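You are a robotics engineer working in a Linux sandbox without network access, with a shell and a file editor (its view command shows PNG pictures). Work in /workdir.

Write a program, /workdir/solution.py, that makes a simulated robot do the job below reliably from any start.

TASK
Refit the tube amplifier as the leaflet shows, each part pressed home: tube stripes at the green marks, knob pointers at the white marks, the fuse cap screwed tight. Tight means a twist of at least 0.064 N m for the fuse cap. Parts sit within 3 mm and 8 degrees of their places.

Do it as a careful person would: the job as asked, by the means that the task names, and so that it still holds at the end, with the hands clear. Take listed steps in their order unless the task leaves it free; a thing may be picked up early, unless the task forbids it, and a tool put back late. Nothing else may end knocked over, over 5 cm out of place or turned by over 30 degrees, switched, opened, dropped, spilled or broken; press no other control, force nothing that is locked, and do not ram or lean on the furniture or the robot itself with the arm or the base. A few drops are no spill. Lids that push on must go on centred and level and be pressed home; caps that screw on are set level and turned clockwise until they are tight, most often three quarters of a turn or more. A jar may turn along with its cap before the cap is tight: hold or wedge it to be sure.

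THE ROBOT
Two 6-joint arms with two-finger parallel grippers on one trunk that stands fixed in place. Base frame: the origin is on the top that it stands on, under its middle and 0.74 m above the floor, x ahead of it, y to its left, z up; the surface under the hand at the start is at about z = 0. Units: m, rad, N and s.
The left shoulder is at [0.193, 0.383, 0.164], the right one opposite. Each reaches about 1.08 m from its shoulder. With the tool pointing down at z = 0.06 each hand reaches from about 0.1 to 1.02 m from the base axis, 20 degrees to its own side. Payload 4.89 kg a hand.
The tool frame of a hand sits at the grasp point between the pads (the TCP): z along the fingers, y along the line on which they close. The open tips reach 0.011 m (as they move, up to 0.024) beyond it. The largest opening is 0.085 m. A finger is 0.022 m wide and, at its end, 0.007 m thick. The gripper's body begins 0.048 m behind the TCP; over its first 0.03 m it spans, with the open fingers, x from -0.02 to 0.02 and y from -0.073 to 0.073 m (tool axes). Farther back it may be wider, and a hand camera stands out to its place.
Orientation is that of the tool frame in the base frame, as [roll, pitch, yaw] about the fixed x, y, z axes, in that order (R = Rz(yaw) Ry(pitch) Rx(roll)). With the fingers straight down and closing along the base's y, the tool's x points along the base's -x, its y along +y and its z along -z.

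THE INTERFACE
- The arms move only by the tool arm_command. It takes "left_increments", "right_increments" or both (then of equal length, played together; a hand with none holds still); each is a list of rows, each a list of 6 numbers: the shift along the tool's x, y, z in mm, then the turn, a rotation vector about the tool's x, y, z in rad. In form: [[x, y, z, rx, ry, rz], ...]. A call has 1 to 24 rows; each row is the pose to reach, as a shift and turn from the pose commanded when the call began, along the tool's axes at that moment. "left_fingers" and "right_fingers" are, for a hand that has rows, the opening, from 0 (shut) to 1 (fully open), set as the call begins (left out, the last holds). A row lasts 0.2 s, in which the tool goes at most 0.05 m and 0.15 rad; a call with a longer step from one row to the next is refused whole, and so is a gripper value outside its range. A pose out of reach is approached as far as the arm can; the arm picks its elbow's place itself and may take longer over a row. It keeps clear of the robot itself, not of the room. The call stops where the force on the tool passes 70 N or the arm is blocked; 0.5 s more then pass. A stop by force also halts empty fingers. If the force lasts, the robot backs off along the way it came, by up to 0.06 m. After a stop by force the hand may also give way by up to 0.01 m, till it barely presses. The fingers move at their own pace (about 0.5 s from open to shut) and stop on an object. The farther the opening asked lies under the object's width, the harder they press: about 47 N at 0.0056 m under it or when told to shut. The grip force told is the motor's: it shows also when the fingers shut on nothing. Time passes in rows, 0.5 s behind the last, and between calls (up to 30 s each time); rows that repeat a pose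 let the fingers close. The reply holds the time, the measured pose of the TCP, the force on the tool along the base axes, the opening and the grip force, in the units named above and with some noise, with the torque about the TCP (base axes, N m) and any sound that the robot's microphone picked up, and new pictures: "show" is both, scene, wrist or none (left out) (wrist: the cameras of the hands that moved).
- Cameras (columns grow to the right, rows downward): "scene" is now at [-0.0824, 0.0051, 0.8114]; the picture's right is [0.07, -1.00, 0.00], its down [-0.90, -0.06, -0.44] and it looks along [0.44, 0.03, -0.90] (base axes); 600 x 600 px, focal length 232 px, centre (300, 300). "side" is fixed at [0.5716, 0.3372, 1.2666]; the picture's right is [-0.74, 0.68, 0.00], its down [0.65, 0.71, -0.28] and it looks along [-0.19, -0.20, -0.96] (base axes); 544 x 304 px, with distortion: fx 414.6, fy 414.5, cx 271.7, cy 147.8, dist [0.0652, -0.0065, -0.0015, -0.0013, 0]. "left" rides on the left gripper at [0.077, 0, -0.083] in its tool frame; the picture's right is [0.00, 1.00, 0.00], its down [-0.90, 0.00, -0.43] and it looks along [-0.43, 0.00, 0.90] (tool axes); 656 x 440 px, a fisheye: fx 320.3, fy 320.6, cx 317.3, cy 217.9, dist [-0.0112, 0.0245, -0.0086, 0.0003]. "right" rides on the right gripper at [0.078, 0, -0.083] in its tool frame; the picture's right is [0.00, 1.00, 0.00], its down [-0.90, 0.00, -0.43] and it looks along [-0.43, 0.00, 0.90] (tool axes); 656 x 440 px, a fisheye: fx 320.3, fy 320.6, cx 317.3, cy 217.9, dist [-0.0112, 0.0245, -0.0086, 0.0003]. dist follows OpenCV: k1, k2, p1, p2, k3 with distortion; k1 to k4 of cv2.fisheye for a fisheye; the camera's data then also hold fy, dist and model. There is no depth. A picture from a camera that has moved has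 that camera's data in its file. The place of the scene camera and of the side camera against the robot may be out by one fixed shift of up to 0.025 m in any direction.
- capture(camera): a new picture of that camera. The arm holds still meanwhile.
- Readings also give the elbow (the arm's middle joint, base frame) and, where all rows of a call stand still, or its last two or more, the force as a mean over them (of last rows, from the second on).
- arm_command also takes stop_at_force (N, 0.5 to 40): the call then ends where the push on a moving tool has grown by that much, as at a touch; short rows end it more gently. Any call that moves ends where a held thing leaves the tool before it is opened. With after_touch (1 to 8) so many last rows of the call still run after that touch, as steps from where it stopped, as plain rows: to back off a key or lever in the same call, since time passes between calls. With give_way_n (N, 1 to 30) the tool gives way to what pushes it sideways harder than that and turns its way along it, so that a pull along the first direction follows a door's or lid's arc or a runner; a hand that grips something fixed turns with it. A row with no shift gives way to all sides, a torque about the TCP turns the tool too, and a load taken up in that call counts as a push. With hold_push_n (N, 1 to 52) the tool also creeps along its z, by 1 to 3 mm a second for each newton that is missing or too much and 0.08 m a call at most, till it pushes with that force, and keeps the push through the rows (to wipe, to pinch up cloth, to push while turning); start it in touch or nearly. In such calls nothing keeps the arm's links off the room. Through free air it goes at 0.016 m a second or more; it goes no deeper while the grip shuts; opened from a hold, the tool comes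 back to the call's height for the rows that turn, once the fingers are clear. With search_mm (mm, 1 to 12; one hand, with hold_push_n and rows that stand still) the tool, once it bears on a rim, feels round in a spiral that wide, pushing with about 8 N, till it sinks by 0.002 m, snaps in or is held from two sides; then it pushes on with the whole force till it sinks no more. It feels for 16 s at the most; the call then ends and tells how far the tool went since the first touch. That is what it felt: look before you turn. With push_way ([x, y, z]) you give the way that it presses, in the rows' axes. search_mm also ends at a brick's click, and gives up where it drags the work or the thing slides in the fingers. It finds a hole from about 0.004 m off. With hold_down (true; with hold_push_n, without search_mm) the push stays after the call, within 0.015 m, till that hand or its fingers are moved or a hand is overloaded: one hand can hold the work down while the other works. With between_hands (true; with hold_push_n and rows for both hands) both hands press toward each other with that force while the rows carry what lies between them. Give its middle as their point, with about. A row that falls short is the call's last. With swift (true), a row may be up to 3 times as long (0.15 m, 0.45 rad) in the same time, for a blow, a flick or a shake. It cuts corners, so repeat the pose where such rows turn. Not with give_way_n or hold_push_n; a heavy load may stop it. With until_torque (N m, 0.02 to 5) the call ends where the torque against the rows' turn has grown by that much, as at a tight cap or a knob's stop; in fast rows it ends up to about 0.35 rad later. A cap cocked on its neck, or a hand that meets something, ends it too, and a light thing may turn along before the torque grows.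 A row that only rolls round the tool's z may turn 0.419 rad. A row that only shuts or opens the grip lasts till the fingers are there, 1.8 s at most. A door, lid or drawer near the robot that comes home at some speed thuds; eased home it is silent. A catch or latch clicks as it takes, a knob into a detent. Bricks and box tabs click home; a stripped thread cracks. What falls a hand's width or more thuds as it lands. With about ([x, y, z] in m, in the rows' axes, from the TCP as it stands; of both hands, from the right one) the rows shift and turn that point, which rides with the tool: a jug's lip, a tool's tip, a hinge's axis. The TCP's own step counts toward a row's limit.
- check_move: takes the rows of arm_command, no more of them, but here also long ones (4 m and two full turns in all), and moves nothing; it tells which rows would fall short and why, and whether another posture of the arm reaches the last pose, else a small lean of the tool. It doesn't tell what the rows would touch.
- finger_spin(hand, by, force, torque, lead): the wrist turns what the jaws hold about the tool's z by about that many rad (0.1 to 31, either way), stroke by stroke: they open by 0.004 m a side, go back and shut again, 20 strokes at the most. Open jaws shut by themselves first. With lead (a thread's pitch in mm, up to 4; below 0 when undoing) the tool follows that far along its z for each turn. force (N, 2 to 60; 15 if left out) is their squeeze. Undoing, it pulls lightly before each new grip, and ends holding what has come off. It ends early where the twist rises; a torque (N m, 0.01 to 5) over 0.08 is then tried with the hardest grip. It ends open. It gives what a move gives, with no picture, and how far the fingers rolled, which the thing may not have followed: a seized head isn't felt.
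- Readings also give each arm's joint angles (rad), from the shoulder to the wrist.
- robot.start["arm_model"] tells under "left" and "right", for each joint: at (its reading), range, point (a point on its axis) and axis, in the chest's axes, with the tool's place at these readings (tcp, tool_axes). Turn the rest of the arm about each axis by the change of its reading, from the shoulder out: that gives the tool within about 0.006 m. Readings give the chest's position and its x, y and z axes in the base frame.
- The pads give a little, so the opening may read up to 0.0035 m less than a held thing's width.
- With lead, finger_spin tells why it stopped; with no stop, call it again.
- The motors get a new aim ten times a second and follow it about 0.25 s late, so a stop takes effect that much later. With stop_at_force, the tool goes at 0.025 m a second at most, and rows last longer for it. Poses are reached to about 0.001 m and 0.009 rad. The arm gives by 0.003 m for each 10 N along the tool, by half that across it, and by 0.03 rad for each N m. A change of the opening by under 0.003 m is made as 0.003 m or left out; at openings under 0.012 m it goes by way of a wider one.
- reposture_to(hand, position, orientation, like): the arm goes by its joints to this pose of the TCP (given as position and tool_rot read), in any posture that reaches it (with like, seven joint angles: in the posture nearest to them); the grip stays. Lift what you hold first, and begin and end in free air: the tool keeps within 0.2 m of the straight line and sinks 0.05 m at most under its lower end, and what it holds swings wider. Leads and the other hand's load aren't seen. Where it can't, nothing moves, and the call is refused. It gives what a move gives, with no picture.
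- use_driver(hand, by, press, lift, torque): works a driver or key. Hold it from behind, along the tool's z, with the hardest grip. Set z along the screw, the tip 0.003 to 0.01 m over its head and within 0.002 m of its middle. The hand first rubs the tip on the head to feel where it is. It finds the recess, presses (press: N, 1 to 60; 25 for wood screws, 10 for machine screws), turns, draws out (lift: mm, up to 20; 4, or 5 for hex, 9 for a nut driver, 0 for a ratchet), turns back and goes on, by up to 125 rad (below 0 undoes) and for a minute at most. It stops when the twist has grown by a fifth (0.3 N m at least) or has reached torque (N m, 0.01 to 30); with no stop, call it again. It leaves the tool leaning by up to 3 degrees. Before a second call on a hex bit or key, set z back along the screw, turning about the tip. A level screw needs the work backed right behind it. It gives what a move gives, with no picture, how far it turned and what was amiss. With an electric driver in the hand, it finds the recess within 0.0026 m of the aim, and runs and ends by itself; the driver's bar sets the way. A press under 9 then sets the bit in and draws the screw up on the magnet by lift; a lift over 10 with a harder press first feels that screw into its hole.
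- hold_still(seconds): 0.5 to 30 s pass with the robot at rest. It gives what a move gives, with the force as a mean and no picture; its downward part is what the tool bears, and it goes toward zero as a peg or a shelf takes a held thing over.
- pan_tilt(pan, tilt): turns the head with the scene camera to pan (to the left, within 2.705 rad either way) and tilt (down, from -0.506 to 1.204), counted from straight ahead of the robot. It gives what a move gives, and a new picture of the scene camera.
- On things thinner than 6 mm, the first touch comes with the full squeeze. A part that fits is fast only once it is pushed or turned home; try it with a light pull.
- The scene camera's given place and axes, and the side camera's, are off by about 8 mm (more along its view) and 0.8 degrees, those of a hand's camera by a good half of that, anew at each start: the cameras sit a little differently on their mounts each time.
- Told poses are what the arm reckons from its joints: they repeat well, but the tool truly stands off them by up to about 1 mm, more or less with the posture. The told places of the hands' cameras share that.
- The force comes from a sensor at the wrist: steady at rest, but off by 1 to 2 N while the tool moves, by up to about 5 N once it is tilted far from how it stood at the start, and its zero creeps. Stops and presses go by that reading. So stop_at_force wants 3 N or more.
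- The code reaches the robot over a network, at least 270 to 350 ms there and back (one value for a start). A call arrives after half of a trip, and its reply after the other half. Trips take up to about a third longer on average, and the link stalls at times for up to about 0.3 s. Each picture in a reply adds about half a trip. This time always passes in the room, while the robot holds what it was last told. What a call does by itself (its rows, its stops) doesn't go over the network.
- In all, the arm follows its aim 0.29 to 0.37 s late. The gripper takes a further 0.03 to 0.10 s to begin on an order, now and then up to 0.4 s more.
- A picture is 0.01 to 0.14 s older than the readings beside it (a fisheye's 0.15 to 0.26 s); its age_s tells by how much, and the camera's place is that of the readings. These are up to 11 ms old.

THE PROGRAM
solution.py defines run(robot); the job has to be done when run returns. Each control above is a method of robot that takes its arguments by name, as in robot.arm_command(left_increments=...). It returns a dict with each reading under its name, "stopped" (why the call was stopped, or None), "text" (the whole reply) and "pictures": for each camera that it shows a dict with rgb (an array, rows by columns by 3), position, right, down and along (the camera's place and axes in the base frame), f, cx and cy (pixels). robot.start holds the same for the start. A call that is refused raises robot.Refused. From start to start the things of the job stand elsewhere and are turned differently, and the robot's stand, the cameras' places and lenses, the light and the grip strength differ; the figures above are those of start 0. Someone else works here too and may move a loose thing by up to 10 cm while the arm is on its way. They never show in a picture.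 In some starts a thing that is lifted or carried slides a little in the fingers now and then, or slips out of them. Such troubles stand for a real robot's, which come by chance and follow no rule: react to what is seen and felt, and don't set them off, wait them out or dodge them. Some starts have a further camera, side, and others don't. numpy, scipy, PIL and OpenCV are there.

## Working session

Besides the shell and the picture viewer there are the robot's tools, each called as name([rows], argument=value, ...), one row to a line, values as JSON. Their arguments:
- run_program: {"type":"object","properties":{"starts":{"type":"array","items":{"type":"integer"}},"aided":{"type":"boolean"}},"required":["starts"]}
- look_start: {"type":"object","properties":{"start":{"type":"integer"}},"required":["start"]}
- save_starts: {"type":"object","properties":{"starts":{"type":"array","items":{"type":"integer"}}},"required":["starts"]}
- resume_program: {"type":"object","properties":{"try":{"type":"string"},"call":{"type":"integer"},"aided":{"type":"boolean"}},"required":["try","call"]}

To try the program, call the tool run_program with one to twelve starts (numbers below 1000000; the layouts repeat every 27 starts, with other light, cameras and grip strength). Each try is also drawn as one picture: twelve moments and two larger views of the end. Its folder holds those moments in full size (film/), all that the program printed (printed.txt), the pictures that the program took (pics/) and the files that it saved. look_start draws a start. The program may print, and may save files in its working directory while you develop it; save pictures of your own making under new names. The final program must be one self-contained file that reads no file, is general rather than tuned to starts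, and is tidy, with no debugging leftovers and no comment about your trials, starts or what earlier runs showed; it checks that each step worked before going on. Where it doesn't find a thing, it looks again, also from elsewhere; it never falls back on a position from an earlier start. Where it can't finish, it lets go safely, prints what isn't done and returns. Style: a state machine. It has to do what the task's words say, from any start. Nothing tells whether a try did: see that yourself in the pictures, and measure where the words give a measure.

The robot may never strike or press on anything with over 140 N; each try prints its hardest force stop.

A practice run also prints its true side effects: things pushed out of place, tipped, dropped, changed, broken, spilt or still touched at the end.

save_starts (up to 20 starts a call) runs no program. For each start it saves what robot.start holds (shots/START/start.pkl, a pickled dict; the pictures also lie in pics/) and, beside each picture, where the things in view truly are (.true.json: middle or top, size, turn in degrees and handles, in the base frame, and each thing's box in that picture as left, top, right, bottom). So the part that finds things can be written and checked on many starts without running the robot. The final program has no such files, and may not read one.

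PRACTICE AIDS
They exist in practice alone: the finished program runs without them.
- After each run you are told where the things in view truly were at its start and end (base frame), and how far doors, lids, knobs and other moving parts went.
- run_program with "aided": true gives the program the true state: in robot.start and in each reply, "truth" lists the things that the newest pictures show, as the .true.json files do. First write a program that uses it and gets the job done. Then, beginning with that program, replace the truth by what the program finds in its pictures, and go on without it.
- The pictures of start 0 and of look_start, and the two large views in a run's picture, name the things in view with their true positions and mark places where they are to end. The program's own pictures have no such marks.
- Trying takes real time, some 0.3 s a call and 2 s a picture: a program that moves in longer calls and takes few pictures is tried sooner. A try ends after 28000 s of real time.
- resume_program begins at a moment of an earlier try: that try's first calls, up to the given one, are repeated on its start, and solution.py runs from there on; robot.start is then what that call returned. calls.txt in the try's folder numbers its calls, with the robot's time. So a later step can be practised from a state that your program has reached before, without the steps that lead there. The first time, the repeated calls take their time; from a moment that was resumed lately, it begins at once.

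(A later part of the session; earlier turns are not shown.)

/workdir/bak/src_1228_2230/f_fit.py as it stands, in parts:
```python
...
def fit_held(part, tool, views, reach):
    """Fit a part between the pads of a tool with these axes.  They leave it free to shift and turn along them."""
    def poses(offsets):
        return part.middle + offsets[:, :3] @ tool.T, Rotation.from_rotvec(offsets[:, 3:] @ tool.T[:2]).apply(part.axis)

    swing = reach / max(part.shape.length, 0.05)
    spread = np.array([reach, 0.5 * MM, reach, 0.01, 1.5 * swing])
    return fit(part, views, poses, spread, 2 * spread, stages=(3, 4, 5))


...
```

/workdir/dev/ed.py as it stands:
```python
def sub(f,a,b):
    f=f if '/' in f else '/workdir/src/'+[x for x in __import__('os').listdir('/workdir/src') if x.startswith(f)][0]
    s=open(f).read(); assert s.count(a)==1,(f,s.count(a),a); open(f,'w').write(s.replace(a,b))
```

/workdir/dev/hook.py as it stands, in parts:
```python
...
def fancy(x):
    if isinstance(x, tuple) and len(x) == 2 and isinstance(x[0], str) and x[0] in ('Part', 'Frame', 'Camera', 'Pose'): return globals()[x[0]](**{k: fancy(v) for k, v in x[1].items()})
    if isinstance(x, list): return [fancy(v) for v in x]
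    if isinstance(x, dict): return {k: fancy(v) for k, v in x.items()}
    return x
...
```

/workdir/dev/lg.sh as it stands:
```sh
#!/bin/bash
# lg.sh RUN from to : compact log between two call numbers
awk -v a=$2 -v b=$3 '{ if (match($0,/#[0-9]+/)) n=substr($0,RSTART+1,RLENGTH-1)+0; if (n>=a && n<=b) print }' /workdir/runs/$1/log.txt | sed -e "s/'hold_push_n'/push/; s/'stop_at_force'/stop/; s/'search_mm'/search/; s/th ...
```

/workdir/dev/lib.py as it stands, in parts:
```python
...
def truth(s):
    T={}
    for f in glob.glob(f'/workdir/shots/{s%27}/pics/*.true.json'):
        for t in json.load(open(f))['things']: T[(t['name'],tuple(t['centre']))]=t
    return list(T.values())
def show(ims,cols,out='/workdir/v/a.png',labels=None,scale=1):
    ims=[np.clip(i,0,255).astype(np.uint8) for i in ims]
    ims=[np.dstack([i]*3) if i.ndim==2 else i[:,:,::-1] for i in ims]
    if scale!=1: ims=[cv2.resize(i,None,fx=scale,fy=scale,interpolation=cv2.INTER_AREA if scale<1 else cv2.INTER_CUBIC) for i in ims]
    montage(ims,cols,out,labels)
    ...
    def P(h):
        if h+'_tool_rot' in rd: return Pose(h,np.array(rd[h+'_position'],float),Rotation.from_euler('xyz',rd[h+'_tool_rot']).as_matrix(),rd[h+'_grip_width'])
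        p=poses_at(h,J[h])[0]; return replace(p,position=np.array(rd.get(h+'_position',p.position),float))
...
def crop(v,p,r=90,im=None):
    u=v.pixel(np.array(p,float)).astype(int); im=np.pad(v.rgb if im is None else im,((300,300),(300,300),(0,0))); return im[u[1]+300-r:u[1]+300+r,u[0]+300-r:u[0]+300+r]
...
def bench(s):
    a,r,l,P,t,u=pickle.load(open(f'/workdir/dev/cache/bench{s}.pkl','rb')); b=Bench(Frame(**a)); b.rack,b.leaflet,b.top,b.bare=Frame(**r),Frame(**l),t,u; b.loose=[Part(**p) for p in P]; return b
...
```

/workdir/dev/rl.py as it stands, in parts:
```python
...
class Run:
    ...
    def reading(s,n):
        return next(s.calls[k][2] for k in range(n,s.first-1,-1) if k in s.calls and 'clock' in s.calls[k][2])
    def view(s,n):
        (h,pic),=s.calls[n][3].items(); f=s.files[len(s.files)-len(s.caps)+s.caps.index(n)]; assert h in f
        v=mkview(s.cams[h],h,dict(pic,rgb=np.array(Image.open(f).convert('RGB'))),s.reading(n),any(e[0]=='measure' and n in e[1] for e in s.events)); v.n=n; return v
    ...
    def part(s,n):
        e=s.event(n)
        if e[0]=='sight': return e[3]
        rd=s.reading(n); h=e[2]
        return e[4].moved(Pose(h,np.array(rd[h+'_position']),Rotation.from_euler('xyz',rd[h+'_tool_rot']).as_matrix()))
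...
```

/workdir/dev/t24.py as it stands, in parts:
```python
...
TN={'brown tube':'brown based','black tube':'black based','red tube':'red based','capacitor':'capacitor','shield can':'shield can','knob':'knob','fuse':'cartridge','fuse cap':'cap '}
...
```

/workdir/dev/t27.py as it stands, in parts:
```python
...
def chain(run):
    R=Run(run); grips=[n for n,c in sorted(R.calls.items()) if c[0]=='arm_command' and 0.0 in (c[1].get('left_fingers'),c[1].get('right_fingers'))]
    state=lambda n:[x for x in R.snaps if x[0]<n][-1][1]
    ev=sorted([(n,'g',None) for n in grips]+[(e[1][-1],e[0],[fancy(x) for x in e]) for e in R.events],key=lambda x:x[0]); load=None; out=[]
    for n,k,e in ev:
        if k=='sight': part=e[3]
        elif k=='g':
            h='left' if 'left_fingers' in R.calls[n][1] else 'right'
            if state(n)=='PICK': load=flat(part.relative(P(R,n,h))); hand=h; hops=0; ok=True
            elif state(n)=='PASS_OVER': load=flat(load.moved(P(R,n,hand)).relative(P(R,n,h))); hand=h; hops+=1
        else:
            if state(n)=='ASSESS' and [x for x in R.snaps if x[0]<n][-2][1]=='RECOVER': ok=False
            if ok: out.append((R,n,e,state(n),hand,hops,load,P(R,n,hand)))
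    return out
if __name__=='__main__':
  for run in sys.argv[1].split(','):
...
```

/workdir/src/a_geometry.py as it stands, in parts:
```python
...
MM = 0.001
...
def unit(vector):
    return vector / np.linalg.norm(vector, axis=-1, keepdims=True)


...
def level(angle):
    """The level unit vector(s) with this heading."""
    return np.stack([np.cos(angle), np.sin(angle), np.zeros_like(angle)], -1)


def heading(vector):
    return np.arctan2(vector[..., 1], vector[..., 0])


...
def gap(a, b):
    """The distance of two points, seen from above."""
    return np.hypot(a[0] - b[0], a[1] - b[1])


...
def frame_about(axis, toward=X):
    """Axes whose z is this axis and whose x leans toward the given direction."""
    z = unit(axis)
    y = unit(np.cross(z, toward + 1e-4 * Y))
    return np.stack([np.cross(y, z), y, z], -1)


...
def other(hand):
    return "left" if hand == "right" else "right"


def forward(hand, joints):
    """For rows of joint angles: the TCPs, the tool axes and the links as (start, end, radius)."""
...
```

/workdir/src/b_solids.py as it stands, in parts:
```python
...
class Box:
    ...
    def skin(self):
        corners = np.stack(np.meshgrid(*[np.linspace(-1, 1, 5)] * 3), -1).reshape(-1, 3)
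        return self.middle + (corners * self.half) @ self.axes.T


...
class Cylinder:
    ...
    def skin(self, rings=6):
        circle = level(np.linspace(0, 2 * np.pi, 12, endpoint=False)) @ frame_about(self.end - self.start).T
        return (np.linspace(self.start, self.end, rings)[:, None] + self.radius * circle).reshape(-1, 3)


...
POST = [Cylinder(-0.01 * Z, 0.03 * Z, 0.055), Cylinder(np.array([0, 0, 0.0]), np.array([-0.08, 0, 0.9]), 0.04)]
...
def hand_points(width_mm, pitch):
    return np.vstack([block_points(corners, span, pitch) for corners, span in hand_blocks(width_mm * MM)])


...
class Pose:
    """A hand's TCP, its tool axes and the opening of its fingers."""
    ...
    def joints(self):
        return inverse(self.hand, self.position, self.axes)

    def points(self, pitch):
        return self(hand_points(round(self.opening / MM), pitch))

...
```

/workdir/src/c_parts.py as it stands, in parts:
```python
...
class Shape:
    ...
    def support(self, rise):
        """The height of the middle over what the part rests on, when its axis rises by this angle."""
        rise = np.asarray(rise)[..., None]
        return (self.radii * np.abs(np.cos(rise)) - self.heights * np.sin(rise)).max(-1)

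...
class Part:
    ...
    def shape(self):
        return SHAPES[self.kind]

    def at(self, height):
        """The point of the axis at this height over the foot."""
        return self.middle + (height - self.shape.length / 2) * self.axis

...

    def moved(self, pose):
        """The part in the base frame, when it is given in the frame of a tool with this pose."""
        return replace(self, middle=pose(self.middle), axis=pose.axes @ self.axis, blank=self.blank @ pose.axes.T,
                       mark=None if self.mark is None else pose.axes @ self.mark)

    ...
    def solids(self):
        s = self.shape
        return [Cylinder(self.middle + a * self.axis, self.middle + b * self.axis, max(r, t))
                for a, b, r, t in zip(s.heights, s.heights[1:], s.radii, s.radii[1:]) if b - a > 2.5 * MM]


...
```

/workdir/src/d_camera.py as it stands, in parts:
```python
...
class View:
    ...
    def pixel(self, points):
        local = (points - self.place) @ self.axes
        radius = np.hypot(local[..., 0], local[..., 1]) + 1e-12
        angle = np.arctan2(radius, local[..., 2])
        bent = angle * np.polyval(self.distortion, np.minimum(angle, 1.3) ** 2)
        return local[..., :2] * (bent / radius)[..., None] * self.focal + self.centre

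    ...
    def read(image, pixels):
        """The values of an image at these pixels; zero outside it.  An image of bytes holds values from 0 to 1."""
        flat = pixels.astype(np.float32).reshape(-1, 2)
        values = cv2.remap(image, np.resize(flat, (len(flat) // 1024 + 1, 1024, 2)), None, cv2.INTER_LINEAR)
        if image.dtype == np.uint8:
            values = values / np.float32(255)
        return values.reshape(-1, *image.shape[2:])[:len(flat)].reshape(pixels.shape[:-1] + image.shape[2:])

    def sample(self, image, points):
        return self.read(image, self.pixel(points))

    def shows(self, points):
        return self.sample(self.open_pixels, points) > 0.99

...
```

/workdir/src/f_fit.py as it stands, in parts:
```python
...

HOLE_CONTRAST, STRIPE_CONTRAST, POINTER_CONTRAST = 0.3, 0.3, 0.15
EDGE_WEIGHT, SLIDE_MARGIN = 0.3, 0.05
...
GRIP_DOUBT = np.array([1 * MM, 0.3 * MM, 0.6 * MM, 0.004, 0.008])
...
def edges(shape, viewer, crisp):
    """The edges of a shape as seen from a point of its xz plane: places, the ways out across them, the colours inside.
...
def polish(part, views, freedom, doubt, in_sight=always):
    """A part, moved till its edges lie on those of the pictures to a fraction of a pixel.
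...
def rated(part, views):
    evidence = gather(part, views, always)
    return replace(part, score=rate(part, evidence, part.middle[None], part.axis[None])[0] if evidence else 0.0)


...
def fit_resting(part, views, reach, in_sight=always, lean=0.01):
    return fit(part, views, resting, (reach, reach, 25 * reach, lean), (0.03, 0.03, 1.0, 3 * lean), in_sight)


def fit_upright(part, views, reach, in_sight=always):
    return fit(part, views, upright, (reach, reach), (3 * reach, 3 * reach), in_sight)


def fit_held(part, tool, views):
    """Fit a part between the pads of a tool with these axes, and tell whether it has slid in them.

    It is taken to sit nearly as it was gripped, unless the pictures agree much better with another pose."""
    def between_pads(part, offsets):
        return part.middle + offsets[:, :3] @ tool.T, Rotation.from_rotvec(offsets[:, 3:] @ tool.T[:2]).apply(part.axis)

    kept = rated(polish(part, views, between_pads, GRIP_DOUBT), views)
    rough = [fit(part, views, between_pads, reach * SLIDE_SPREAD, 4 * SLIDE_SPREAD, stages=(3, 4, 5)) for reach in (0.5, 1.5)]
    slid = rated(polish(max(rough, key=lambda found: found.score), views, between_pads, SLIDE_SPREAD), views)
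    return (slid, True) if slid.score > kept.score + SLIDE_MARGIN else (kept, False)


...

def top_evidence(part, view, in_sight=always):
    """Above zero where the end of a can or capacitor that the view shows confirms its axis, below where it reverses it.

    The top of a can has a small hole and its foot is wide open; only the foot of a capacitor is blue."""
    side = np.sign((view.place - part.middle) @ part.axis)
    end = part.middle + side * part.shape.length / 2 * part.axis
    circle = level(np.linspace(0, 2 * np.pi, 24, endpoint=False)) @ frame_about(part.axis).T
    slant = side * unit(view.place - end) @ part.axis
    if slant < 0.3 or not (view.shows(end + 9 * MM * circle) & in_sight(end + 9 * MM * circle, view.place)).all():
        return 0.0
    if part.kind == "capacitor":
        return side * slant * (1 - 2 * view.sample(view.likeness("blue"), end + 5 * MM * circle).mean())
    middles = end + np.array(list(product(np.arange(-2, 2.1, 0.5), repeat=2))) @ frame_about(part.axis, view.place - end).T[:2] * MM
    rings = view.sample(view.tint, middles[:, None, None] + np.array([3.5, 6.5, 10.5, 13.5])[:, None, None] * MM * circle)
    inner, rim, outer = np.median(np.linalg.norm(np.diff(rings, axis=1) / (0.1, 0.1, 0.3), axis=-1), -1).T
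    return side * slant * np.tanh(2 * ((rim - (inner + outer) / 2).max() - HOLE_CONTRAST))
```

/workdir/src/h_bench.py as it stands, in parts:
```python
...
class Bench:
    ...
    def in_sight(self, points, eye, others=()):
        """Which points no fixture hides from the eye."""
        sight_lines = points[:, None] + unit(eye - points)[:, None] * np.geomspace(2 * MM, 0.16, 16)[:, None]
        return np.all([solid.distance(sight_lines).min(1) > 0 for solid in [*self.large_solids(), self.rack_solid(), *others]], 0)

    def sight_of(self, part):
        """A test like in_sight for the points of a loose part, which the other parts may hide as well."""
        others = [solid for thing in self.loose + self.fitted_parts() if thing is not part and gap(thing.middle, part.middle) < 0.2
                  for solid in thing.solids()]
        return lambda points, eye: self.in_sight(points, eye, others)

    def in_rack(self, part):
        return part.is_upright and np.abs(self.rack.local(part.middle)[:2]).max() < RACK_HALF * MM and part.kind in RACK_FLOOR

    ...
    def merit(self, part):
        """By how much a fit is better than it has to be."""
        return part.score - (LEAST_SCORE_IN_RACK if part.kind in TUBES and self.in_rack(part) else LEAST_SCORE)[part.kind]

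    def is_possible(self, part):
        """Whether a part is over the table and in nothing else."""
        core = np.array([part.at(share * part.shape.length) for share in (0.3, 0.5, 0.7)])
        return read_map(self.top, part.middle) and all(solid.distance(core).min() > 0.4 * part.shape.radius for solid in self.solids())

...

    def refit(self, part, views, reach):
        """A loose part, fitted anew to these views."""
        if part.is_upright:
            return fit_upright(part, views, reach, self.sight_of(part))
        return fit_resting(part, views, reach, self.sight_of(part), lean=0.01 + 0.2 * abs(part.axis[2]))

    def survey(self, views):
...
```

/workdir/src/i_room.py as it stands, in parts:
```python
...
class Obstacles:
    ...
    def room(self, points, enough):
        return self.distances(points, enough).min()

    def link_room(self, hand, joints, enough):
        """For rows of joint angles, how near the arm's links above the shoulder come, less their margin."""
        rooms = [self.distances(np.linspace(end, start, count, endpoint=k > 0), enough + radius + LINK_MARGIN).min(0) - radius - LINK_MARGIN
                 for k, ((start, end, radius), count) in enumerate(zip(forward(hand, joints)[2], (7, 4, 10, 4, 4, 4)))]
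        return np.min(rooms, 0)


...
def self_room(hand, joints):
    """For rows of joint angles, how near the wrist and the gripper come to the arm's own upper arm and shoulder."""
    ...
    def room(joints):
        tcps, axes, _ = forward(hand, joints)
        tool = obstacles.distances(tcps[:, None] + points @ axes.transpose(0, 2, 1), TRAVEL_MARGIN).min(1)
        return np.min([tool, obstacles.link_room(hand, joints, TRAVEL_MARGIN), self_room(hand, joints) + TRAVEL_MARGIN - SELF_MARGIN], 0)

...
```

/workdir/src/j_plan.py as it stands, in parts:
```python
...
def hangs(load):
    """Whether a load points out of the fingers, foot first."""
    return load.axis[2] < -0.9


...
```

```bash
cd /workdir/dev; cat > tmp.py <<'E'
from ed import sub
s=open('/workdir/src/f_fit.py').read()
b=s.index('def top_evidence(')
s=s[:b]+'''def top_evidence(part, view, in_sight=always):
    """Above zero where the end of a can or capacitor that the view shows confirms its axis, below where it reverses it.

    The top of a can has a small hole and its foot is wide open; only the foot of a capacitor is blue."""
    side = np.sign((view.place - part.middle) @ part.axis)
    end, axes = part.middle + side * part.shape.length / 2 * part.axis, frame_about(part.axis, view.place - part.middle)
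    circle = level(np.linspace(0, 2 * np.pi, 24, endpoint=False)) @ axes.T
    slant = side * unit(view.place - end) @ part.axis
    if part.kind not in TWO_ENDED or slant < 0.3 or (view.shows(end + 7 * MM * circle) & in_sight(end + 7 * MM * circle, view.place)).mean() < 0.8:
        return 0.0
    if part.kind == "capacitor":
        blueness = np.median(view.sample(view.tint, end + 4 * MM * circle) @ (-1, 1, 0))
        return side * slant * np.tanh(5 * (FOOT_BLUENESS - blueness))
    middles = end + np.array(list(product(np.arange(-3, 3.1, 0.5), np.arange(-1, 1.1, 0.5)))) @ axes.T[:2] * MM
    rings = view.sample(view.tint, middles[:, None, None] + np.array([2.5, 5.8, 9.8, 13])[:, None, None] * MM * circle)
    inner, rim, outer = np.median(np.linalg.norm(np.diff(rings, axis=1) / (0.1, 0.1, 0.3), axis=-1), -1).T
    blueness = (rim - (inner + outer) / 2).max()
    LAST[0]=blueness
    return side * slant * np.tanh(3 * (blueness - HOLE_CONTRAST))
'''.replace("        return side * slant * np.tanh(5","        LAST[0]=blueness\n        return side * slant * np.tanh(5")
s=s.replace("HOLE_CONTRAST, STRIPE_CONTRAST, POINTER_CONTRAST = 0.3, 0.3, 0.15","LAST=[0]\nTWO_ENDED = (\"capacitor\", \"shield can\")\nFOOT_BLUENESS, HOLE_CONTRAST, STRIPE_CONTRAST, POINTER_CONTRAST = 0.55, 0.4, 0.3, 0.15")
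s=s.replace('''    kept = rated(polish(part, views, between_pads, GRIP_DOUBT), views)
''','''    kept = rated(polish(part, views, between_pads, GRIP_DOUBT), views)
    if part.kind == "fuse":
        return kept
''').replace('''    return (slid, True) if slid.score > kept.score + SLIDE_MARGIN else (kept, False)''','''    moved = max(np.linalg.norm(slid.at(height) - kept.at(height)) for height in (0.0, part.shape.length))
    return slid if moved > 2.5 * MM and slid.score > kept.score + SLIDE_MARGIN else kept''').replace("with these axes, and tell whether it has slid in them.","with these axes.")
open('/workdir/src/f_fit.py','w').write(s)
sub('h','''        if part.is_upright:
            return fit_upright(part, views, reach, self.sight_of(part))
        return fit_resting(part, views, reach, self.sight_of(part), lean=0.01 + 0.2 * abs(part.axis[2]))
''','''        in_sight, lean = self.sight_of(part), 0.004 + 0.2 * abs(part.axis[2])
        if part.is_upright:
            return polish(fit_upright(part, views, reach, in_sight), views, upright, np.array([MM, MM]), in_sight)
        ways = [part, part.reversed()] if either_way else [part]
        best = max((fit_resting(way, views, reach, in_sight, lean) for way in ways), key=lambda found: found.score)
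        return polish(best, views, resting, np.array([MM, MM, 0.03, lean]), in_sight)
''')
sub('h','def refit(self, part, views, reach):\n        """A loose part, fitted anew to these views."""','def refit(self, part, views, reach, either_way=False):\n        """A loose part, fitted anew to these views, if asked also with its ends swapped."""')
sub('c','''    def moved(self, pose):''','''    def reversed(self):
        return replace(self, axis=-self.axis)

    def moved(self, pose):''')
E
python tmp.py; cat > t29.py <<'E'
from rl import *
from t24 import TN
from t27 import chain
import lib
from multiprocessing import Pool
# close table fits vs the truth, and end evidence
def one(run):
    R=Run(run); out=[]; ends=[]
    for e in R.events:
        if e[0]!='sight' or not e[4]: continue
        n=e[1][0]; before,after=fancy(e[2]),fancy(e[3]); B=R.bench(n); v=R.view(n)
        T=[t for t in R.truth(n) if TN[after.kind] in t['name']+' ' and np.linalg.norm(t['centre']-after.middle)<0.02]
        if not T: continue
        c=np.array(T[0]['centre'],float); B.loose=[p for p in B.loose if gap(p.middle,c)>0.02]; rnd=np.random.default_rng(n)
        start=replace(after,middle=c+np.r_[rnd.normal(size=2)*0.002,0])
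        if not start.is_upright: start.axis=level(heading(start.axis))*np.cos(start.shape.resting_rise)+Z*np.sin(start.shape.resting_rise); start.middle[2]=start.shape.support(start.shape.resting_rise)
        q=B.refit(start,[v],3*MM,after.kind in TWO_ENDED); look=frame_about(Z,q.middle-v.place)
        out.append((q.kind,q.is_upright,(q.middle-c)@look*1000,(after.middle-c)@look*1000,B.merit(q),run,n))
        if q.kind in TWO_ENDED:
            LAST[0]=9; ev=top_evidence(q,v,B.sight_of(q)); ends.append((q.kind,run[-1],n,'T',round(float(LAST[0]),2),round(ev,2)))
    for R,n,e,st,hand,hops,load,pose in chain(run):
        if load.kind in TWO_ENDED and (hangs(load) or st=='PASS_OVER') and hops<3:
            V=[R.view(k) for k in e[1]]; q=fit_held(load.moved(pose),pose.axes,V)
            for v in V:
                LAST[0]=9; ev=top_evidence(q,v); ends.append((q.kind,run[-1],v.n,st[:2],round(float(LAST[0]),2),round(ev,2)))
    return out,ends
if __name__=='__main__':
    res=Pool(2).map(one,sys.argv[1].split(','),1); E={}
    for out,_ in res:
        for k,u,a,b,m,run,n in out:
            E.setdefault((k,u),[]).append(np.r_[a,b,m])
            if np.abs(a).max()>2: print('bad',k,run,n,a.round(1),round(m,2))
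    for k,e in sorted(E.items()): e=np.array(e); print(f'{k[0]:11s}{k[1]:2d}{len(e):3d} new',e[:,:3].mean(0).round(1),e[:,:3].std(0).round(1),'old',e[:,3:6].mean(0).round(1),e[:,3:6].std(0).round(1),'merit',e[:,6].min().round(2),e[:,6].mean().round(2))
    for kind in TWO_ENDED:
        L=sorted([x for _,ends in res for x in ends if x[0]==kind and x[4]!=9],key=lambda x:x[4]); print(kind,' '.join(f'{x[1]}/{x[2]}{x[3]}:{x[4]}{"" if x[5]>0 else "(-)"}' for x in L))
E
export OMP_NUM_THREADS=1 OPENBLAS_NUM_THREADS=1; time python t29.py 018_start0,018_start1,018_start3,018_start5,018_start7,018_start9
```

```text
bad shield can 018_start1 682 [ 3.1 -0.9  0. ] 0.13
bad shield can 018_start1 723 [4.6 0.1 0. ] -0.01
bad shield can 018_start5 457 [4.7 0.4 0. ] 0.07
bad shield can 018_start5 468 [3.  0.2 0.1] 0.11
bad shield can 018_start5 508 [ 5.3  0.5 -0.9] 0.12
bad shield can 018_start5 515 [ 4.   0.5 -1. ] 0.03
black tube  0 11 new [-0.2  0.3  0.3] [0.8 0.5 0.1] old [-0.3  0.3  0.5] [0.5 0.5 0.1] merit 0.06 0.1
black tube  1 12 new [0.1 0.8 0. ] [0.5 0.4 0. ] old [1.  0.7 0. ] [1. 1. 0.] merit 0.04 0.1
brown tube  0  9 new [0.4 0.3 0.4] [0.7 0.4 0.1] old [0.1 0.3 0.5] [0.3 0.3 0.2] merit 0.12 0.17
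brown tube  1  6 new [0.3 0.7 0. ] [0.2 0.1 0. ] old [1.7 0.7 0. ] [0.3 0.4 0. ] merit 0.03 0.07
capacitor   0 34 new [ 0.8  0.2 -0.5] [0.5 0.5 0.1] old [ 1.6  0.1 -0.3] [3.5 0.5 0.4] merit 0.15 0.27
fuse        1  2 new [-0.2  0.4  0. ] [0.  0.4 0. ] old [-0.2  0.5  0. ] [0.1 0.  0. ] merit 0.43 0.44
knob        1 10 new [0.1 0.3 0. ] [0.3 0.4 0. ] old [ 0.5  0.2 -0.5] [0.4 0.4 0. ] merit 0.04 0.15
red tube    0  6 new [-0.1  0.4  0.1] [0.6 0.3 0.1] old [-0.   0.2  0. ] [0.3 0.4 0.1] merit 0.18 0.23
red tube    1 10 new [0.1 0.7 0. ] [0.6 0.4 0. ] old [0.9 0.6 0. ] [0.9 0.9 0. ] merit 0.09 0.14
shield can  0 16 new [ 2.2  0.2 -0.1] [1.7 0.4 0.4] old [0.7 0.2 0.2] [1.5 0.3 0.6] merit -0.07 0.01
capacitor 1/121T:-0.0 1/123T:-0.0 1/77T:0.04 3/75T:0.04 5/75T:0.04 5/114T:0.04 7/165T:0.04 9/167T:0.04 3/114T:0.05 7/131T:0.06 9/171T:0.08 0/176T:0.12 9/180PA:0.22(-) 1/152AS:0.28 7/178PA:0.29 7/143PA:0.3 5/88PA:0.31 5/94AS:0.31 5/127PA:0.31 0/154AS:0.32 1/89PA:0.32 5/133AS:0.32 7/149AS:0.32 7/184AS:0.32 3/126PA:0.34 1/95AS:0.35 3/87PA:0.35 3/93AS:0.35 3/132AS:0.35 7/190AL:0.35 1/146PA:0.36 7/155AL:0.39 5/139AL:0.43 0/148PA:0.44 1/158AL:0.44 5/100AL:0.44 1/101AL:0.45 5/79T:0.46(-) 1/74T:0.49(-) 3/138AL:0.51 3/99AL:0.55 9/164T:0.55 3/78T:0.58 1/88PA:0.59 3/125PA:0.59 3/86PA:0.6 0/160AL:0.61(-) 3/110T:0.61 7/177PA:0.64 5/87PA:0.65 7/128T:0.65 7/169T:0.66 7/142PA:0.67 7/134T:0.68 1/112T:0.71 1/116T:0.71 1/80T:0.73 1/145PA:0.73 0/171T:0.74 1/136T:0.79 3/118T:0.79 0/201AL:0.8(-) 1/134T:0.82 0/133T:0.83 9/187AS:0.85(-) 9/193AL:0.99(-) 0/195AS:1.04(-) 9/181PA:1.15(-) 0/189PA:1.16(-)
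shield can 1/728T:0.06 5/457T:0.06 1/719T:0.07 1/694PA:0.07 1/687T:0.09 5/471T:0.09 1/650PA:0.1 5/474T:0.1 5/529AS:0.1(-) 5/535AL:0.1(-) 5/523PA:0.11(-) 1/677T:0.15 1/735PA:0.15 5/508T:0.15 5/511T:0.17 5/468T:0.18 1/642T:0.2 5/483PA:0.2 1/723T:0.26 5/460T:0.37 5/515T:0.4(-) 5/522PA:0.7(-) 1/638T:1.39 5/484PA:2.22 1/663AL:2.28 5/490AS:2.47 1/651PA:2.55 1/695PA:2.58 1/736PA:2.81 1/707AL:2.94 1/748AL:3.01 1/657AS:3.13 1/701AS:3.13 1/742AS:3.35 5/496AL:3.93
real	0m20.419s
user	0m35.801s
sys	0m1.033s
```

```bash
cd /workdir/dev; cat > tmp.py <<'E'
from rl import *
from t24 import TN
ims=[];L=[]
def ov(v,part,r,k):
    u0=v.pixel(part.middle).astype(int); im=cv2.resize(np.clip(crop(v,part.middle,r)*1.0,0,255).astype(np.uint8),None,fx=k,fy=k,interpolation=cv2.INTER_CUBIC)
    A=frame_about(part.axis,v.place-part.middle); P=edges(part.shape,(v.place-part.middle)@A,True)[0]@A.T+part.middle
    for u,ok in zip(v.pixel(P),v.shows(P)):
        q=np.round((u-u0+r+0.5)*k-0.5).astype(int)
        if 0<=q.min() and q.max()<2*r*k: im[q[1]:q[1]+2,q[0]:q[0]+2]=(0,255,0) if ok else (255,0,255)
    return im[:,int(0.35*r*k):int(1.65*r*k)]
for run,ns in (('018_start1',(638,682,723,719)),('018_start5',(457,460,508,511))):
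    R=Run(run)
    for n in ns:
        v=R.view(n); p=R.part(n); c=min((np.array(t['centre']) for t in R.truth(n) if 'can' in t['name']),key=lambda c:gap(c,p.middle))
        ax=level(heading(p.axis)); 
        if n in(508,511): ax=-ax
        ims.append(ov(v,replace(p,middle=c,axis=ax),80,3)); L.append(f'{run[-1]} {n}')
show(ims,4,labels=L)
E
python tmp.py
```

```text
(no output)
```

View /workdir/v/a.png

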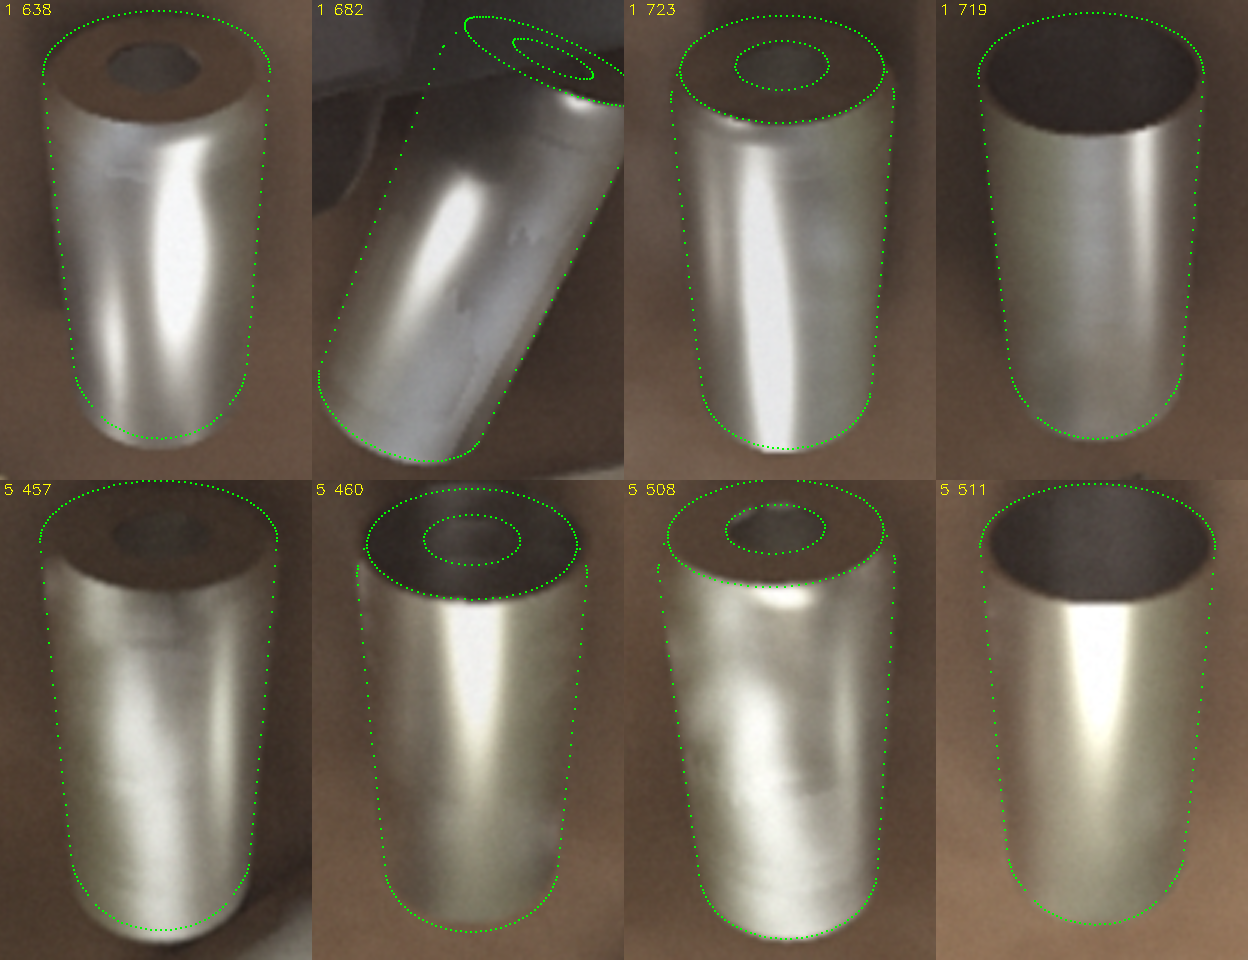

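```bash
cd /workdir/dev; cat > tmp.py <<'E'
from ed import sub
sub('c','(81.6, 17, "lid"), (81.6, 7.8, None)','(81.6, 17, "mirror"), (81.6, 7.8, None)')
sub('d','    "lid": ((-0.19, 0.15, 0.45), (0.08, 0.08, 0.7)),\n','')
sub('g','{None, "dome"}','{None, "dome", "mirror"}')
sub('f','''    The crisp ones leave out the glass, and follow the rims more closely."""
    corners, slopes, normals = shape.corners, shape.slopes, shape.normals
    found = []
    for k, colour in enumerate(shape.colours):
        count = int((shape.heights[k + 1] - shape.heights[k]) / (3 * MM))
        if colour and count and not (crisp and colour == "glass"):''','''    The crisp ones leave out the glass, take in what has no colour of its own, and follow the rims more closely."""
    corners, slopes, normals = shape.corners, shape.slopes, shape.normals
    paints, found = [None if colour == ("glass" if crisp else "mirror") else colour for colour in shape.colours], []
    for k, colour in enumerate(paints):
        count = int((shape.heights[k + 1] - shape.heights[k]) / (3 * MM))
        if colour and count:''')
sub('f','before = shape.colours[k - 1]','before = paints[k - 1]')
sub('f','''            for inside, shown, outward in ((before, lower & ~(upper & (before == colour)), slopes[k - 1]), (colour, upper & ~lower, -slopes[k])):''',
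'''            for inside, shown, outward in ((before, lower & ~(upper & (before == colour)), slopes[k - 1]),
                                           (colour, upper & ~(lower & bool(before)), -slopes[k])):''')
sub('f','''@ (-1, 1, 0))
        LAST[0]=blueness''','''@ (-1, 1, 0))
        LAST[0]=blueness; LAST[1]=np.median(view.sample(view.tint, end + 4 * MM * circle)[:,2]); LAST[0]-=0.3*max(LAST[1],0)''')
sub('f','LAST=[0]','LAST=[0,0]')
E
python tmp.py; export OMP_NUM_THREADS=1 OPENBLAS_NUM_THREADS=1; time python t29.py 018_start0,018_start1,018_start3,018_start5,018_start7,018_start9
```

```text
black tube  0 11 new [-0.2  0.3  0.3] [0.9 0.5 0.1] old [-0.3  0.3  0.5] [0.5 0.5 0.1] merit 0.05 0.1
black tube  1 12 new [0.1 0.8 0. ] [0.5 0.4 0. ] old [1.  0.7 0. ] [1. 1. 0.] merit 0.04 0.1
brown tube  0  9 new [0.4 0.3 0.4] [0.7 0.5 0.1] old [0.1 0.3 0.5] [0.3 0.3 0.2] merit 0.12 0.17
brown tube  1  6 new [0.3 0.7 0. ] [0.2 0.1 0. ] old [1.7 0.7 0. ] [0.3 0.4 0. ] merit 0.03 0.07
capacitor   0 34 new [ 0.8  0.2 -0.5] [0.5 0.5 0.1] old [ 1.6  0.1 -0.3] [3.5 0.5 0.4] merit 0.15 0.27
fuse        1  2 new [-0.2  0.4  0. ] [0.  0.4 0. ] old [-0.2  0.5  0. ] [0.1 0.  0. ] merit 0.43 0.44
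knob        1 10 new [0.1 0.3 0. ] [0.3 0.4 0. ] old [ 0.5  0.2 -0.5] [0.4 0.4 0. ] merit 0.04 0.15
red tube    0  6 new [-0.1  0.4  0.1] [0.6 0.3 0.1] old [-0.   0.2  0. ] [0.3 0.4 0.1] merit 0.18 0.23
red tube    1 10 new [0.1 0.7 0. ] [0.6 0.4 0. ] old [0.9 0.6 0. ] [0.9 0.9 0. ] merit 0.09 0.14
shield can  0 16 new [0.6 0.3 0.2] [0.5 0.3 0.4] old [0.7 0.2 0.2] [1.5 0.3 0.6] merit -0.08 0.05
capacitor 1/121T:-0.0 1/123T:-0.0 1/77T:0.04 3/75T:0.04 5/75T:0.04 5/114T:0.04 7/165T:0.04 9/167T:0.04 3/114T:0.05 7/131T:0.06 7/155AL:0.08 9/171T:0.08 7/190AL:0.1 0/176T:0.12 1/95AS:0.12 5/100AL:0.12 5/139AL:0.12 5/127PA:0.14 5/133AS:0.14 1/146PA:0.15 5/94AS:0.15 1/89PA:0.16 7/143PA:0.17 7/149AS:0.18 5/88PA:0.19 7/178PA:0.19 7/184AS:0.19 3/132AS:0.2 0/148PA:0.21 0/154AS:0.21 3/93AS:0.21 9/180PA:0.21(-) 1/152AS:0.22 3/126PA:0.22 1/101AL:0.25 3/87PA:0.25 1/158AL:0.28 3/99AL:0.28 3/138AL:0.33 0/160AL:0.38(-) 5/79T:0.46(-) 1/74T:0.49(-) 9/164T:0.55 3/78T:0.58 1/88PA:0.59 3/125PA:0.59 3/86PA:0.6 3/110T:0.61 7/177PA:0.64 5/87PA:0.65 7/128T:0.65 7/169T:0.66 7/142PA:0.67 7/134T:0.68 1/112T:0.71 1/116T:0.71 1/80T:0.73 1/145PA:0.73 0/171T:0.74 1/136T:0.79 3/118T:0.79 0/201AL:0.8(-) 1/134T:0.82 0/133T:0.83 9/187AS:0.85(-) 9/193AL:0.99(-) 0/195AS:1.04(-) 0/189PA:1.13(-) 9/181PA:1.14(-)
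shield can 1/728T:0.04 1/719T:0.06(-) 5/471T:0.07(-) 5/474T:0.07(-) 1/687T:0.08(-) 1/650PA:0.09 1/694PA:0.09 5/523PA:0.1(-) 5/529AS:0.1(-) 5/535AL:0.1(-) 1/677T:0.12(-) 1/735PA:0.16 5/511T:0.17(-) 1/642T:0.2 5/483PA:0.21 5/460T:0.37(-) 5/457T:0.7 5/522PA:0.7(-) 5/468T:0.88 5/515T:1.03 1/723T:1.1 5/508T:1.18 1/638T:1.39 5/484PA:2.21 1/663AL:2.28 5/490AS:2.47 1/651PA:2.56 1/695PA:2.57 1/736PA:2.81 1/707AL:2.94 1/748AL:3.01 1/657AS:3.13 1/701AS:3.13 1/742AS:3.35 5/496AL:3.93
real	0m21.488s
user	0m38.216s
sys	0m1.021s
```

```bash
cd /workdir/dev; grep -B4 -A3 REFUSED ../runs/018_start5/log.txt | cut -c1-200; grep locate ../runs/018_start1/log.txt | awk '{printf "%s ",$2}'; echo; ./lg.sh 018_start1 766 812 175; ./lg.sh 018_start1 915 938 175;  grep "out of reach" ../runs/018_start*/log.txt | cut -c1-330
```

```text
#202 t487 cpu58 RELEASE black tube 3
#205 t491 cpu58 CHOOSE black tube 4
#205 t491 cpu77 INSPECT black tube 4 (267.3 526.6 15.4)
   #210 sight l True d(0.5 -1.1 0.2) s0.49 ax38.6 markNone | err(-0.2 -0.5 0.6) yaw122.0 tilt92
   #212 REFUSED row 1 steps farther than a row can; nothing moved
!! Setback: the left arm refused a move: row 1 steps farther than a row can; nothing moved.
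#212 t528 cpu77 RECOVER black tube 4
#212 t528 cpu77 CHOOSE black tube 4
n11 n7 n10 n5 n10 n5 n10 n9 n9 n8 n8 n8 n8 n7 n7 n6 n7 n6 n6 n4 n5 n4 n4 n4 n4 n4 n4 n4 n4 n1 n4 n1 n4 n2 n4 n3 n4 n2 n4 n2 n4 n1 
 #770 measure l foot(-4.4 0.4 44.2) d(0.0 -0.1 -0.2) ax(121.5 -0.7 -992.6) s0.54  | err(1.5 1.5 -0.8) yaw-52.0 tilt8
#770 t1775 ENTER fuse 13
 #772 l {stop: 5} (304.8 -94.2 119.4) F[-0.3, 0.1, 1.3] Tz0.04 w6.5 ['touch']
 depth 2.1
#772 t1780 PRESS fuse 13
 #773 l {push: 8, search: 3} (306.5 -92.2 108.6) F[-0.3, -0.3, 2.4] Tz0.06 w6.5 ['went: [0.0019, 0.0019, -0.0108]', 'stopped in row 3 (left hand): it sank and bears again, or 
 depth 12.9
#773 t1787 RELEASE fuse 13
#776 t1791 CHOOSE fuse cap 14
#776 t1791 INSPECT fuse cap 14 (243.8 -278.3 13.0)
 #780 sight r True d(-0.1 0.2 0.0) s0.66 ax0.0 markNone
#780 t1805 PICK fuse cap 14
 #784 sight l True d(-0.1 0.2 0.0) s0.65 ax0.0 markNone
#787 t1828 ASSESS fuse cap 14
 #788 measure l foot(-1.7 0.4 38.3) d(-1.5 0.4 2.1) ax(7.2 2.3 -1000.0) s0.60 
#788 t1828 ALIGN fuse cap 14
 locate n4 d(0.4 0.2 0.0) a-0.01
 locate n1 d(-0.3 -0.7 0.0) a-0.01
 #794 measure l foot(-1.9 0.3 38.0) d(-0.2 -0.1 -0.3) ax(19.5 0.6 -999.8) s0.55 
#794 t1843 ENTER fuse cap 14
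 #796 l {stop: 5} (304.2 -96.4 107.1) F[-0.7, 0.3, 0.9] Tz0.04 w20.5 ['touch']
 depth 8.0
#796 t1849 SCREW fuse cap 14
 #797 l {push: 4, 'until_torque': 0.12} (304.1 -96.5 107.0) F[-0.1, 0.2, 1.3] Tz0.04 w20.5 ['stopped in row 5 (left hand): the torque grew by the amount asked; the commanded p
 #921 l {push: 4, 'until_torque': 0.12} (303.5 -95.7 101.4) F[-0.1, -0.3, 3.2] Tz0.07 w20.9 []
 #925 l {push: 4, 'until_torque': 0.12} (303.6 -95.8 100.5) F[-5.0, 0.6, 3.4] Tz0.08 w20.9 []
 #929 l {push: 4, 'until_torque': 0.12} (303.7 -95.6 99.3) F[-2.9, 0.9, 3.7] Tz0.35 w20.9 []
 #933 l {push: 4, 'until_torque': 0.12} (303.3 -95.5 99.3) F[-0.2, -0.8, 0.9] Tz-0.07 w20.5 ['stopped in row 3 (left hand): the torque grew by the amount asked; the commanded 
#934 t2118 RELEASE fuse cap 14
#937 t2122 CHOOSE knob 15
#937 t2122 INSPECT knob 15 (345.8 -195.3 9.5)
../runs/018_start1/log.txt:   #113 r {'right_fingers': 1.0} (31.8 -273.9 185.6) F[0.3, -0.6, 0.3] Tz0.0 w85.3 ["right hand out of reach, approached as far as the arm can: row 5 (row 5: the arm would meet the robot's body; short by 0.008 m and 0.122 rad)"]
../runs/018_start1/log.txt:   #114 r {'right_fingers': 1.0} (31.8 -274.0 185.5) F[0.3, -0.8, 0.2] Tz0.01 w85.3 ["right hand out of reach, approached as far as the arm can: row 1 (row 1: the arm would meet the robot's body; short by 0.03 m and 0.105 rad)"]
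../runs/018_start1/log.txt:   #378 l {'left_fingers': 1.0} (264.3 357.7 93.6) F[-0.5, -1.0, 0.5] Tz-0.01 w85.0 ["left hand out of reach, approached as far as the arm can: row 2 (row 2: the arm would meet the robot's body; short by 0.001 m and 0.14 rad)"]
../runs/018_start5/log.txt:   #217 l {'left_fingers': 1.0} (252.6 536.0 87.7) F[-0.2, -0.8, 0.4] Tz0.02 w85.3 ["left hand out of reach, approached as far as the arm can: row 1 (row 1: the arm would meet the robot's body; short by 0.003 m and 0.14 rad)"]
```

```bash
cd /workdir/dev; ./lg.sh 018_start1 797 822 120 | cut -c1-110; ./lg.sh 018_start5 210 224 110;  cat > tmp.py <<'E'
from rl import *
for run,ns,h in (('018_start5',(209,211,213,216,217),'left'),('018_start1',(111,113,114),'right'),('018_start1',(377,378),'left')):
    R=Run(run)
    for n in ns:
        rd=R.reading(n); q=np.delete(rd[h+'_joint angles'],2); P=Pose(h,np.array(rd[h+'_position']),Rotation.from_euler('xyz',rd[h+'_tool_rot']).as_matrix())
        print(run,n,q,None if P.joints is None else P.joints.round(2),self_room(h,q).round(3),Obstacles(POST).link_room(h,q,0.2).round(3),round(Obstacles(POST).room(P.points(20),0.3),3),np.delete(rd[other(h)+'_joint angles'],2))
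E
python tmp.py
```

```text
 #797 l {push: 4, 'until_torque': 0.12} (304.1 -96.5 107.0) F[-0.1, 0.2, 1.3] Tz0.04 w20.5 ['stopped in row 5 
 #813 l {push: 4, 'until_torque': 0.12} (304.3 -96.0 104.8) F[4.4, -3.1, 2.4] Tz0.07 w20.5 []
 #817 l {push: 4, 'until_torque': 0.12} (304.6 -95.8 103.1) F[5.4, -2.7, 3.8] Tz0.07 w20.9 []
 #821 l {push: 4, 'until_torque': 0.12} (304.6 -95.4 102.5) F[0.2, 0.4, 1.1] Tz0.02 w20.9 ['stopped in row 9 (
 #210 sight l True d(0.5 -1.1 0.2) s0.49 ax38.6 markNone | err(-0.2 -0.5 0.6) yaw122.0 tilt92
 #212 REFUSED row 1 steps farther than a row can; nothing moved
!! Setback: the left arm refused a move: row 1 steps farther than a row can; nothing moved.
#212 t528 RECOVER black tube 4
#212 t528 CHOOSE black tube 4
#212 t528 INSPECT black tube 4 (267.8 525.5 15.6)
 #215 sight l True d(-0.0 0.4 0.0) s0.50 ax37.4 markNone | err(-0.3 -0.1 0.6) yaw122.0 tilt92
 #217 l {'left_fingers': 1.0} (252.6 536.0 87.7) F[-0.2, -0.8, 0.4] Tz0.02 w85.3 ["left hand out of reach, app
!! Setback: the left arm fell short of [0.253 0.544 0.092].
#217 t560 RECOVER black tube 4
#217 t560 CHOOSE black tube 4
#217 t560 INSPECT black tube 4 (267.7 525.9 15.6)
 #220 sight l True d(0.0 -0.4 -0.2) s0.51 ax37.7 markNone | err(-0.2 -0.5 0.4) yaw122.0 tilt92
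 #223 sight l True d(-0.7 1.0 -0.0) s0.44 ax40.0 markNone | err(-0.9 0.6 0.4) yaw122.0 tilt92
#223 t592 PICK black tube 4
018_start5 209 [-0.641 -0.469  2.635  2.157  1.874  1.595] [-0.64 -0.47  2.64  2.16  1.87  1.6 ] [0.073] [0.087] 0.3 [-0.895 -0.248  1.649  1.401  1.578  0.003]
018_start5 211 [-1.372 -0.654  2.642  1.796  1.44  -1.847] [-1.37 -0.65  2.64  1.8   1.44 -1.84] [0.023] [0.065] 0.3 [-0.895 -0.248  1.649  1.401  1.578  0.003]
018_start5 213 [-0.653 -0.478  2.635  2.15   1.861  1.562] [-0.65 -0.48  2.64  2.15  1.86  1.56] [0.073] [0.084] 0.3 [-0.895 -0.248  1.649  1.401  1.578  0.003]
018_start5 216 [-1.375 -0.656  2.642  1.792  1.436 -1.869] [-1.38 -0.66  2.64  1.79  1.44 -1.87] [0.022] [0.064] 0.3 [-0.895 -0.248  1.649  1.401  1.578  0.003]
018_start5 217 [-1.374 -0.654  2.642  1.794  1.436 -1.873] [-1.37 -0.65  2.64  1.79  1.44 -1.87] [0.023] [0.065] 0.3 [-0.895 -0.248  1.649  1.401  1.578  0.003]
018_start1 111 [ 1.517 -1.011  2.47   1.443  1.874  1.616] [ 1.52 -1.01  2.47  1.44  1.87  1.62] [0.008] [0.191] 0.175 [-0.894 -0.25   1.648  1.4    1.576  0.   ]
018_start1 113 [ 1.241 -0.956  2.484  1.463  1.822  1.859] [ 1.24 -0.95  2.48  1.46  1.82  1.86] [0.007] [0.147] 0.144 [-0.894 -0.25   1.648  1.4    1.576  0.   ]
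018_start1 114 [ 1.243 -0.956  2.484  1.463  1.822  1.859] [ 1.24 -0.96  2.48  1.46  1.82  1.86] [0.007] [0.147] 0.144 [-0.894 -0.25   1.648  1.4    1.576  0.   ]
018_start1 377 [-0.384 -0.784  2.684  1.881  1.564 -1.178] [-0.38 -0.78  2.69  1.88  1.56 -1.18] [0.027] [0.107] 0.3 [-0.897 -0.25   1.649  1.398  1.573  0.007]
018_start1 378 [-0.417 -0.806  2.69   1.864  1.546 -1.323] [-0.42 -0.81  2.69  1.86  1.55 -1.33] [0.021] [0.098] 0.3 [-0.897 -0.25   1.649  1.398  1.573  0.007]
```

```bash
cd /workdir/dev; cat > t30.py <<'E'
from rl import *
def pairs(hand,joints):
    tcps, axes, links = forward(hand, joints)
    balls = [(hand_points(85, 20) @ axes.transpose(0, 2, 1) + tcps[:, None], 0.0)]
    balls += [(np.linspace(start, end, 4, axis=1), radius) for start, end, radius in links[3:6]]; out=[]
    for (points, thickness), (start, end, radius) in product(balls, (links[0], links[6], links[7])):
        along, offsets = (end - start)[:, None], points - start[:, None]
        share = np.clip((offsets * along).sum(-1, keepdims=True) / (along ** 2).sum(-1, keepdims=True), 0, 1)
        out.append(np.linalg.norm(offsets - share * along, axis=-1).min() - radius - thickness)
    return np.array(out)*1000
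good=[]
for d in sys.argv[1:]:
  for f in sorted(glob.glob(f'/workdir/runs/{d}/dev.pkl')):
    R=Run(f.split('/')[-2])
    for n,c in R.calls.items():
        if c[0]!='arm_command': continue
        h='left' if 'left_increments' in c[1] else 'right'; q=np.delete(c[2][h+'_joint angles'],2)
        if 'out of reach' in c[2]['text']: print(f.split('/')[-2],n,pairs(h,q).round(0),c[2]['text'].split('(row')[1][3:50])
        else: good.append(pairs(h,q))
print(np.sort(good,0)[:5].round(0))
E
python t30.py '018*' '017*' '016*'
```

```text
018_start1 113 [ 26.   7.  38. 136. 152. 150. 128. 151. 181.  93.  80. 104.]  the arm would meet the robot's body; short by 
018_start1 114 [ 26.   7.  38. 136. 152. 150. 128. 151. 181.  93.  80. 104.]  the arm would meet the robot's body; short by 
018_start1 378 [ 31.  21.  54.  67.  72.  70.  57.  67. 109.  68.  58. 105.]  the arm would meet the robot's body; short by 
018_start5 217 [ 33.  23.  84.  84.  90.  88.  74.  86. 125.  77.  67. 119.]  the arm would meet the robot's body; short by 
[[ 24.   8.  24.  58.  62.  60.  45.  51.  96.  73.  63.  95.]
 [ 29.   9.  25.  58.  62.  60.  45.  51.  96.  76.  66. 104.]
 [ 30.  14.  37.  59.  63.  61.  45.  51.  97.  77.  67. 105.]
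 [ 30.  17.  48.  59.  63.  61.  45.  51.  97.  85.  71. 107.]
 [ 32.  19.  52.  60.  64.  62.  45.  52.  97.  88.  78. 116.]]
```

```bash
cd /workdir/dev; cat > t31.py <<'E'
from rl import *
from multiprocessing import Pool
# scores of close fits where the part is not
def one(run):
    R=Run(run); out=[]
    for e in R.events:
        if e[0]!='sight' or not e[4]: continue
        n=e[1][0]; p=fancy(e[3]); B=R.bench(n); v=R.view(n); rnd=np.random.default_rng(n)
        if B.in_rack(p): continue
        for _ in range(6):
            q=replace(p,middle=p.middle+level(rnd.uniform(0,6.3))*rnd.uniform(0.05,0.09))
            if B.is_possible(q) and v.shows(np.array([q.at(0),q.at(q.shape.length)])).all() and Obstacles(B.solids()).room(np.vstack([s.skin() for s in q.solids()]),0.01)>0:
                out.append((p.kind,B.merit(B.refit(q,[v],3*MM)))); break
    return out
if __name__=='__main__':
    E={}
    for out in Pool(2).map(one,sys.argv[1].split(','),1):
        for k,m in out: E.setdefault(k,[]).append(m)
    for k,e in E.items(): print(k,len(e),np.sort(e)[::-1][:6].round(2),np.median(e).round(2))
E
export OMP_NUM_THREADS=1 OPENBLAS_NUM_THREADS=1; python t31.py 018_start0,018_start1,018_start3,018_start5,018_start7,018_start9
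```

```text
brown tube 8 [-0.31 -0.31 -0.32 -0.32 -0.33 -0.34] -0.33
capacitor 26 [-0.38 -0.39 -0.4  -0.42 -0.42 -0.42] -0.45
black tube 9 [-0.34 -0.36 -0.37 -0.38 -0.38 -0.39] -0.38
red tube 5 [-0.34 -0.36 -0.36 -0.38 -0.39] -0.36
shield can 14 [ 0.02 -0.25 -0.3  -0.3  -0.33 -0.36] -0.36
fuse cap 2 [-0.41 -0.42] -0.42
knob 14 [-0.39 -0.39 -0.39 -0.39 -0.39 -0.39] -0.4
```

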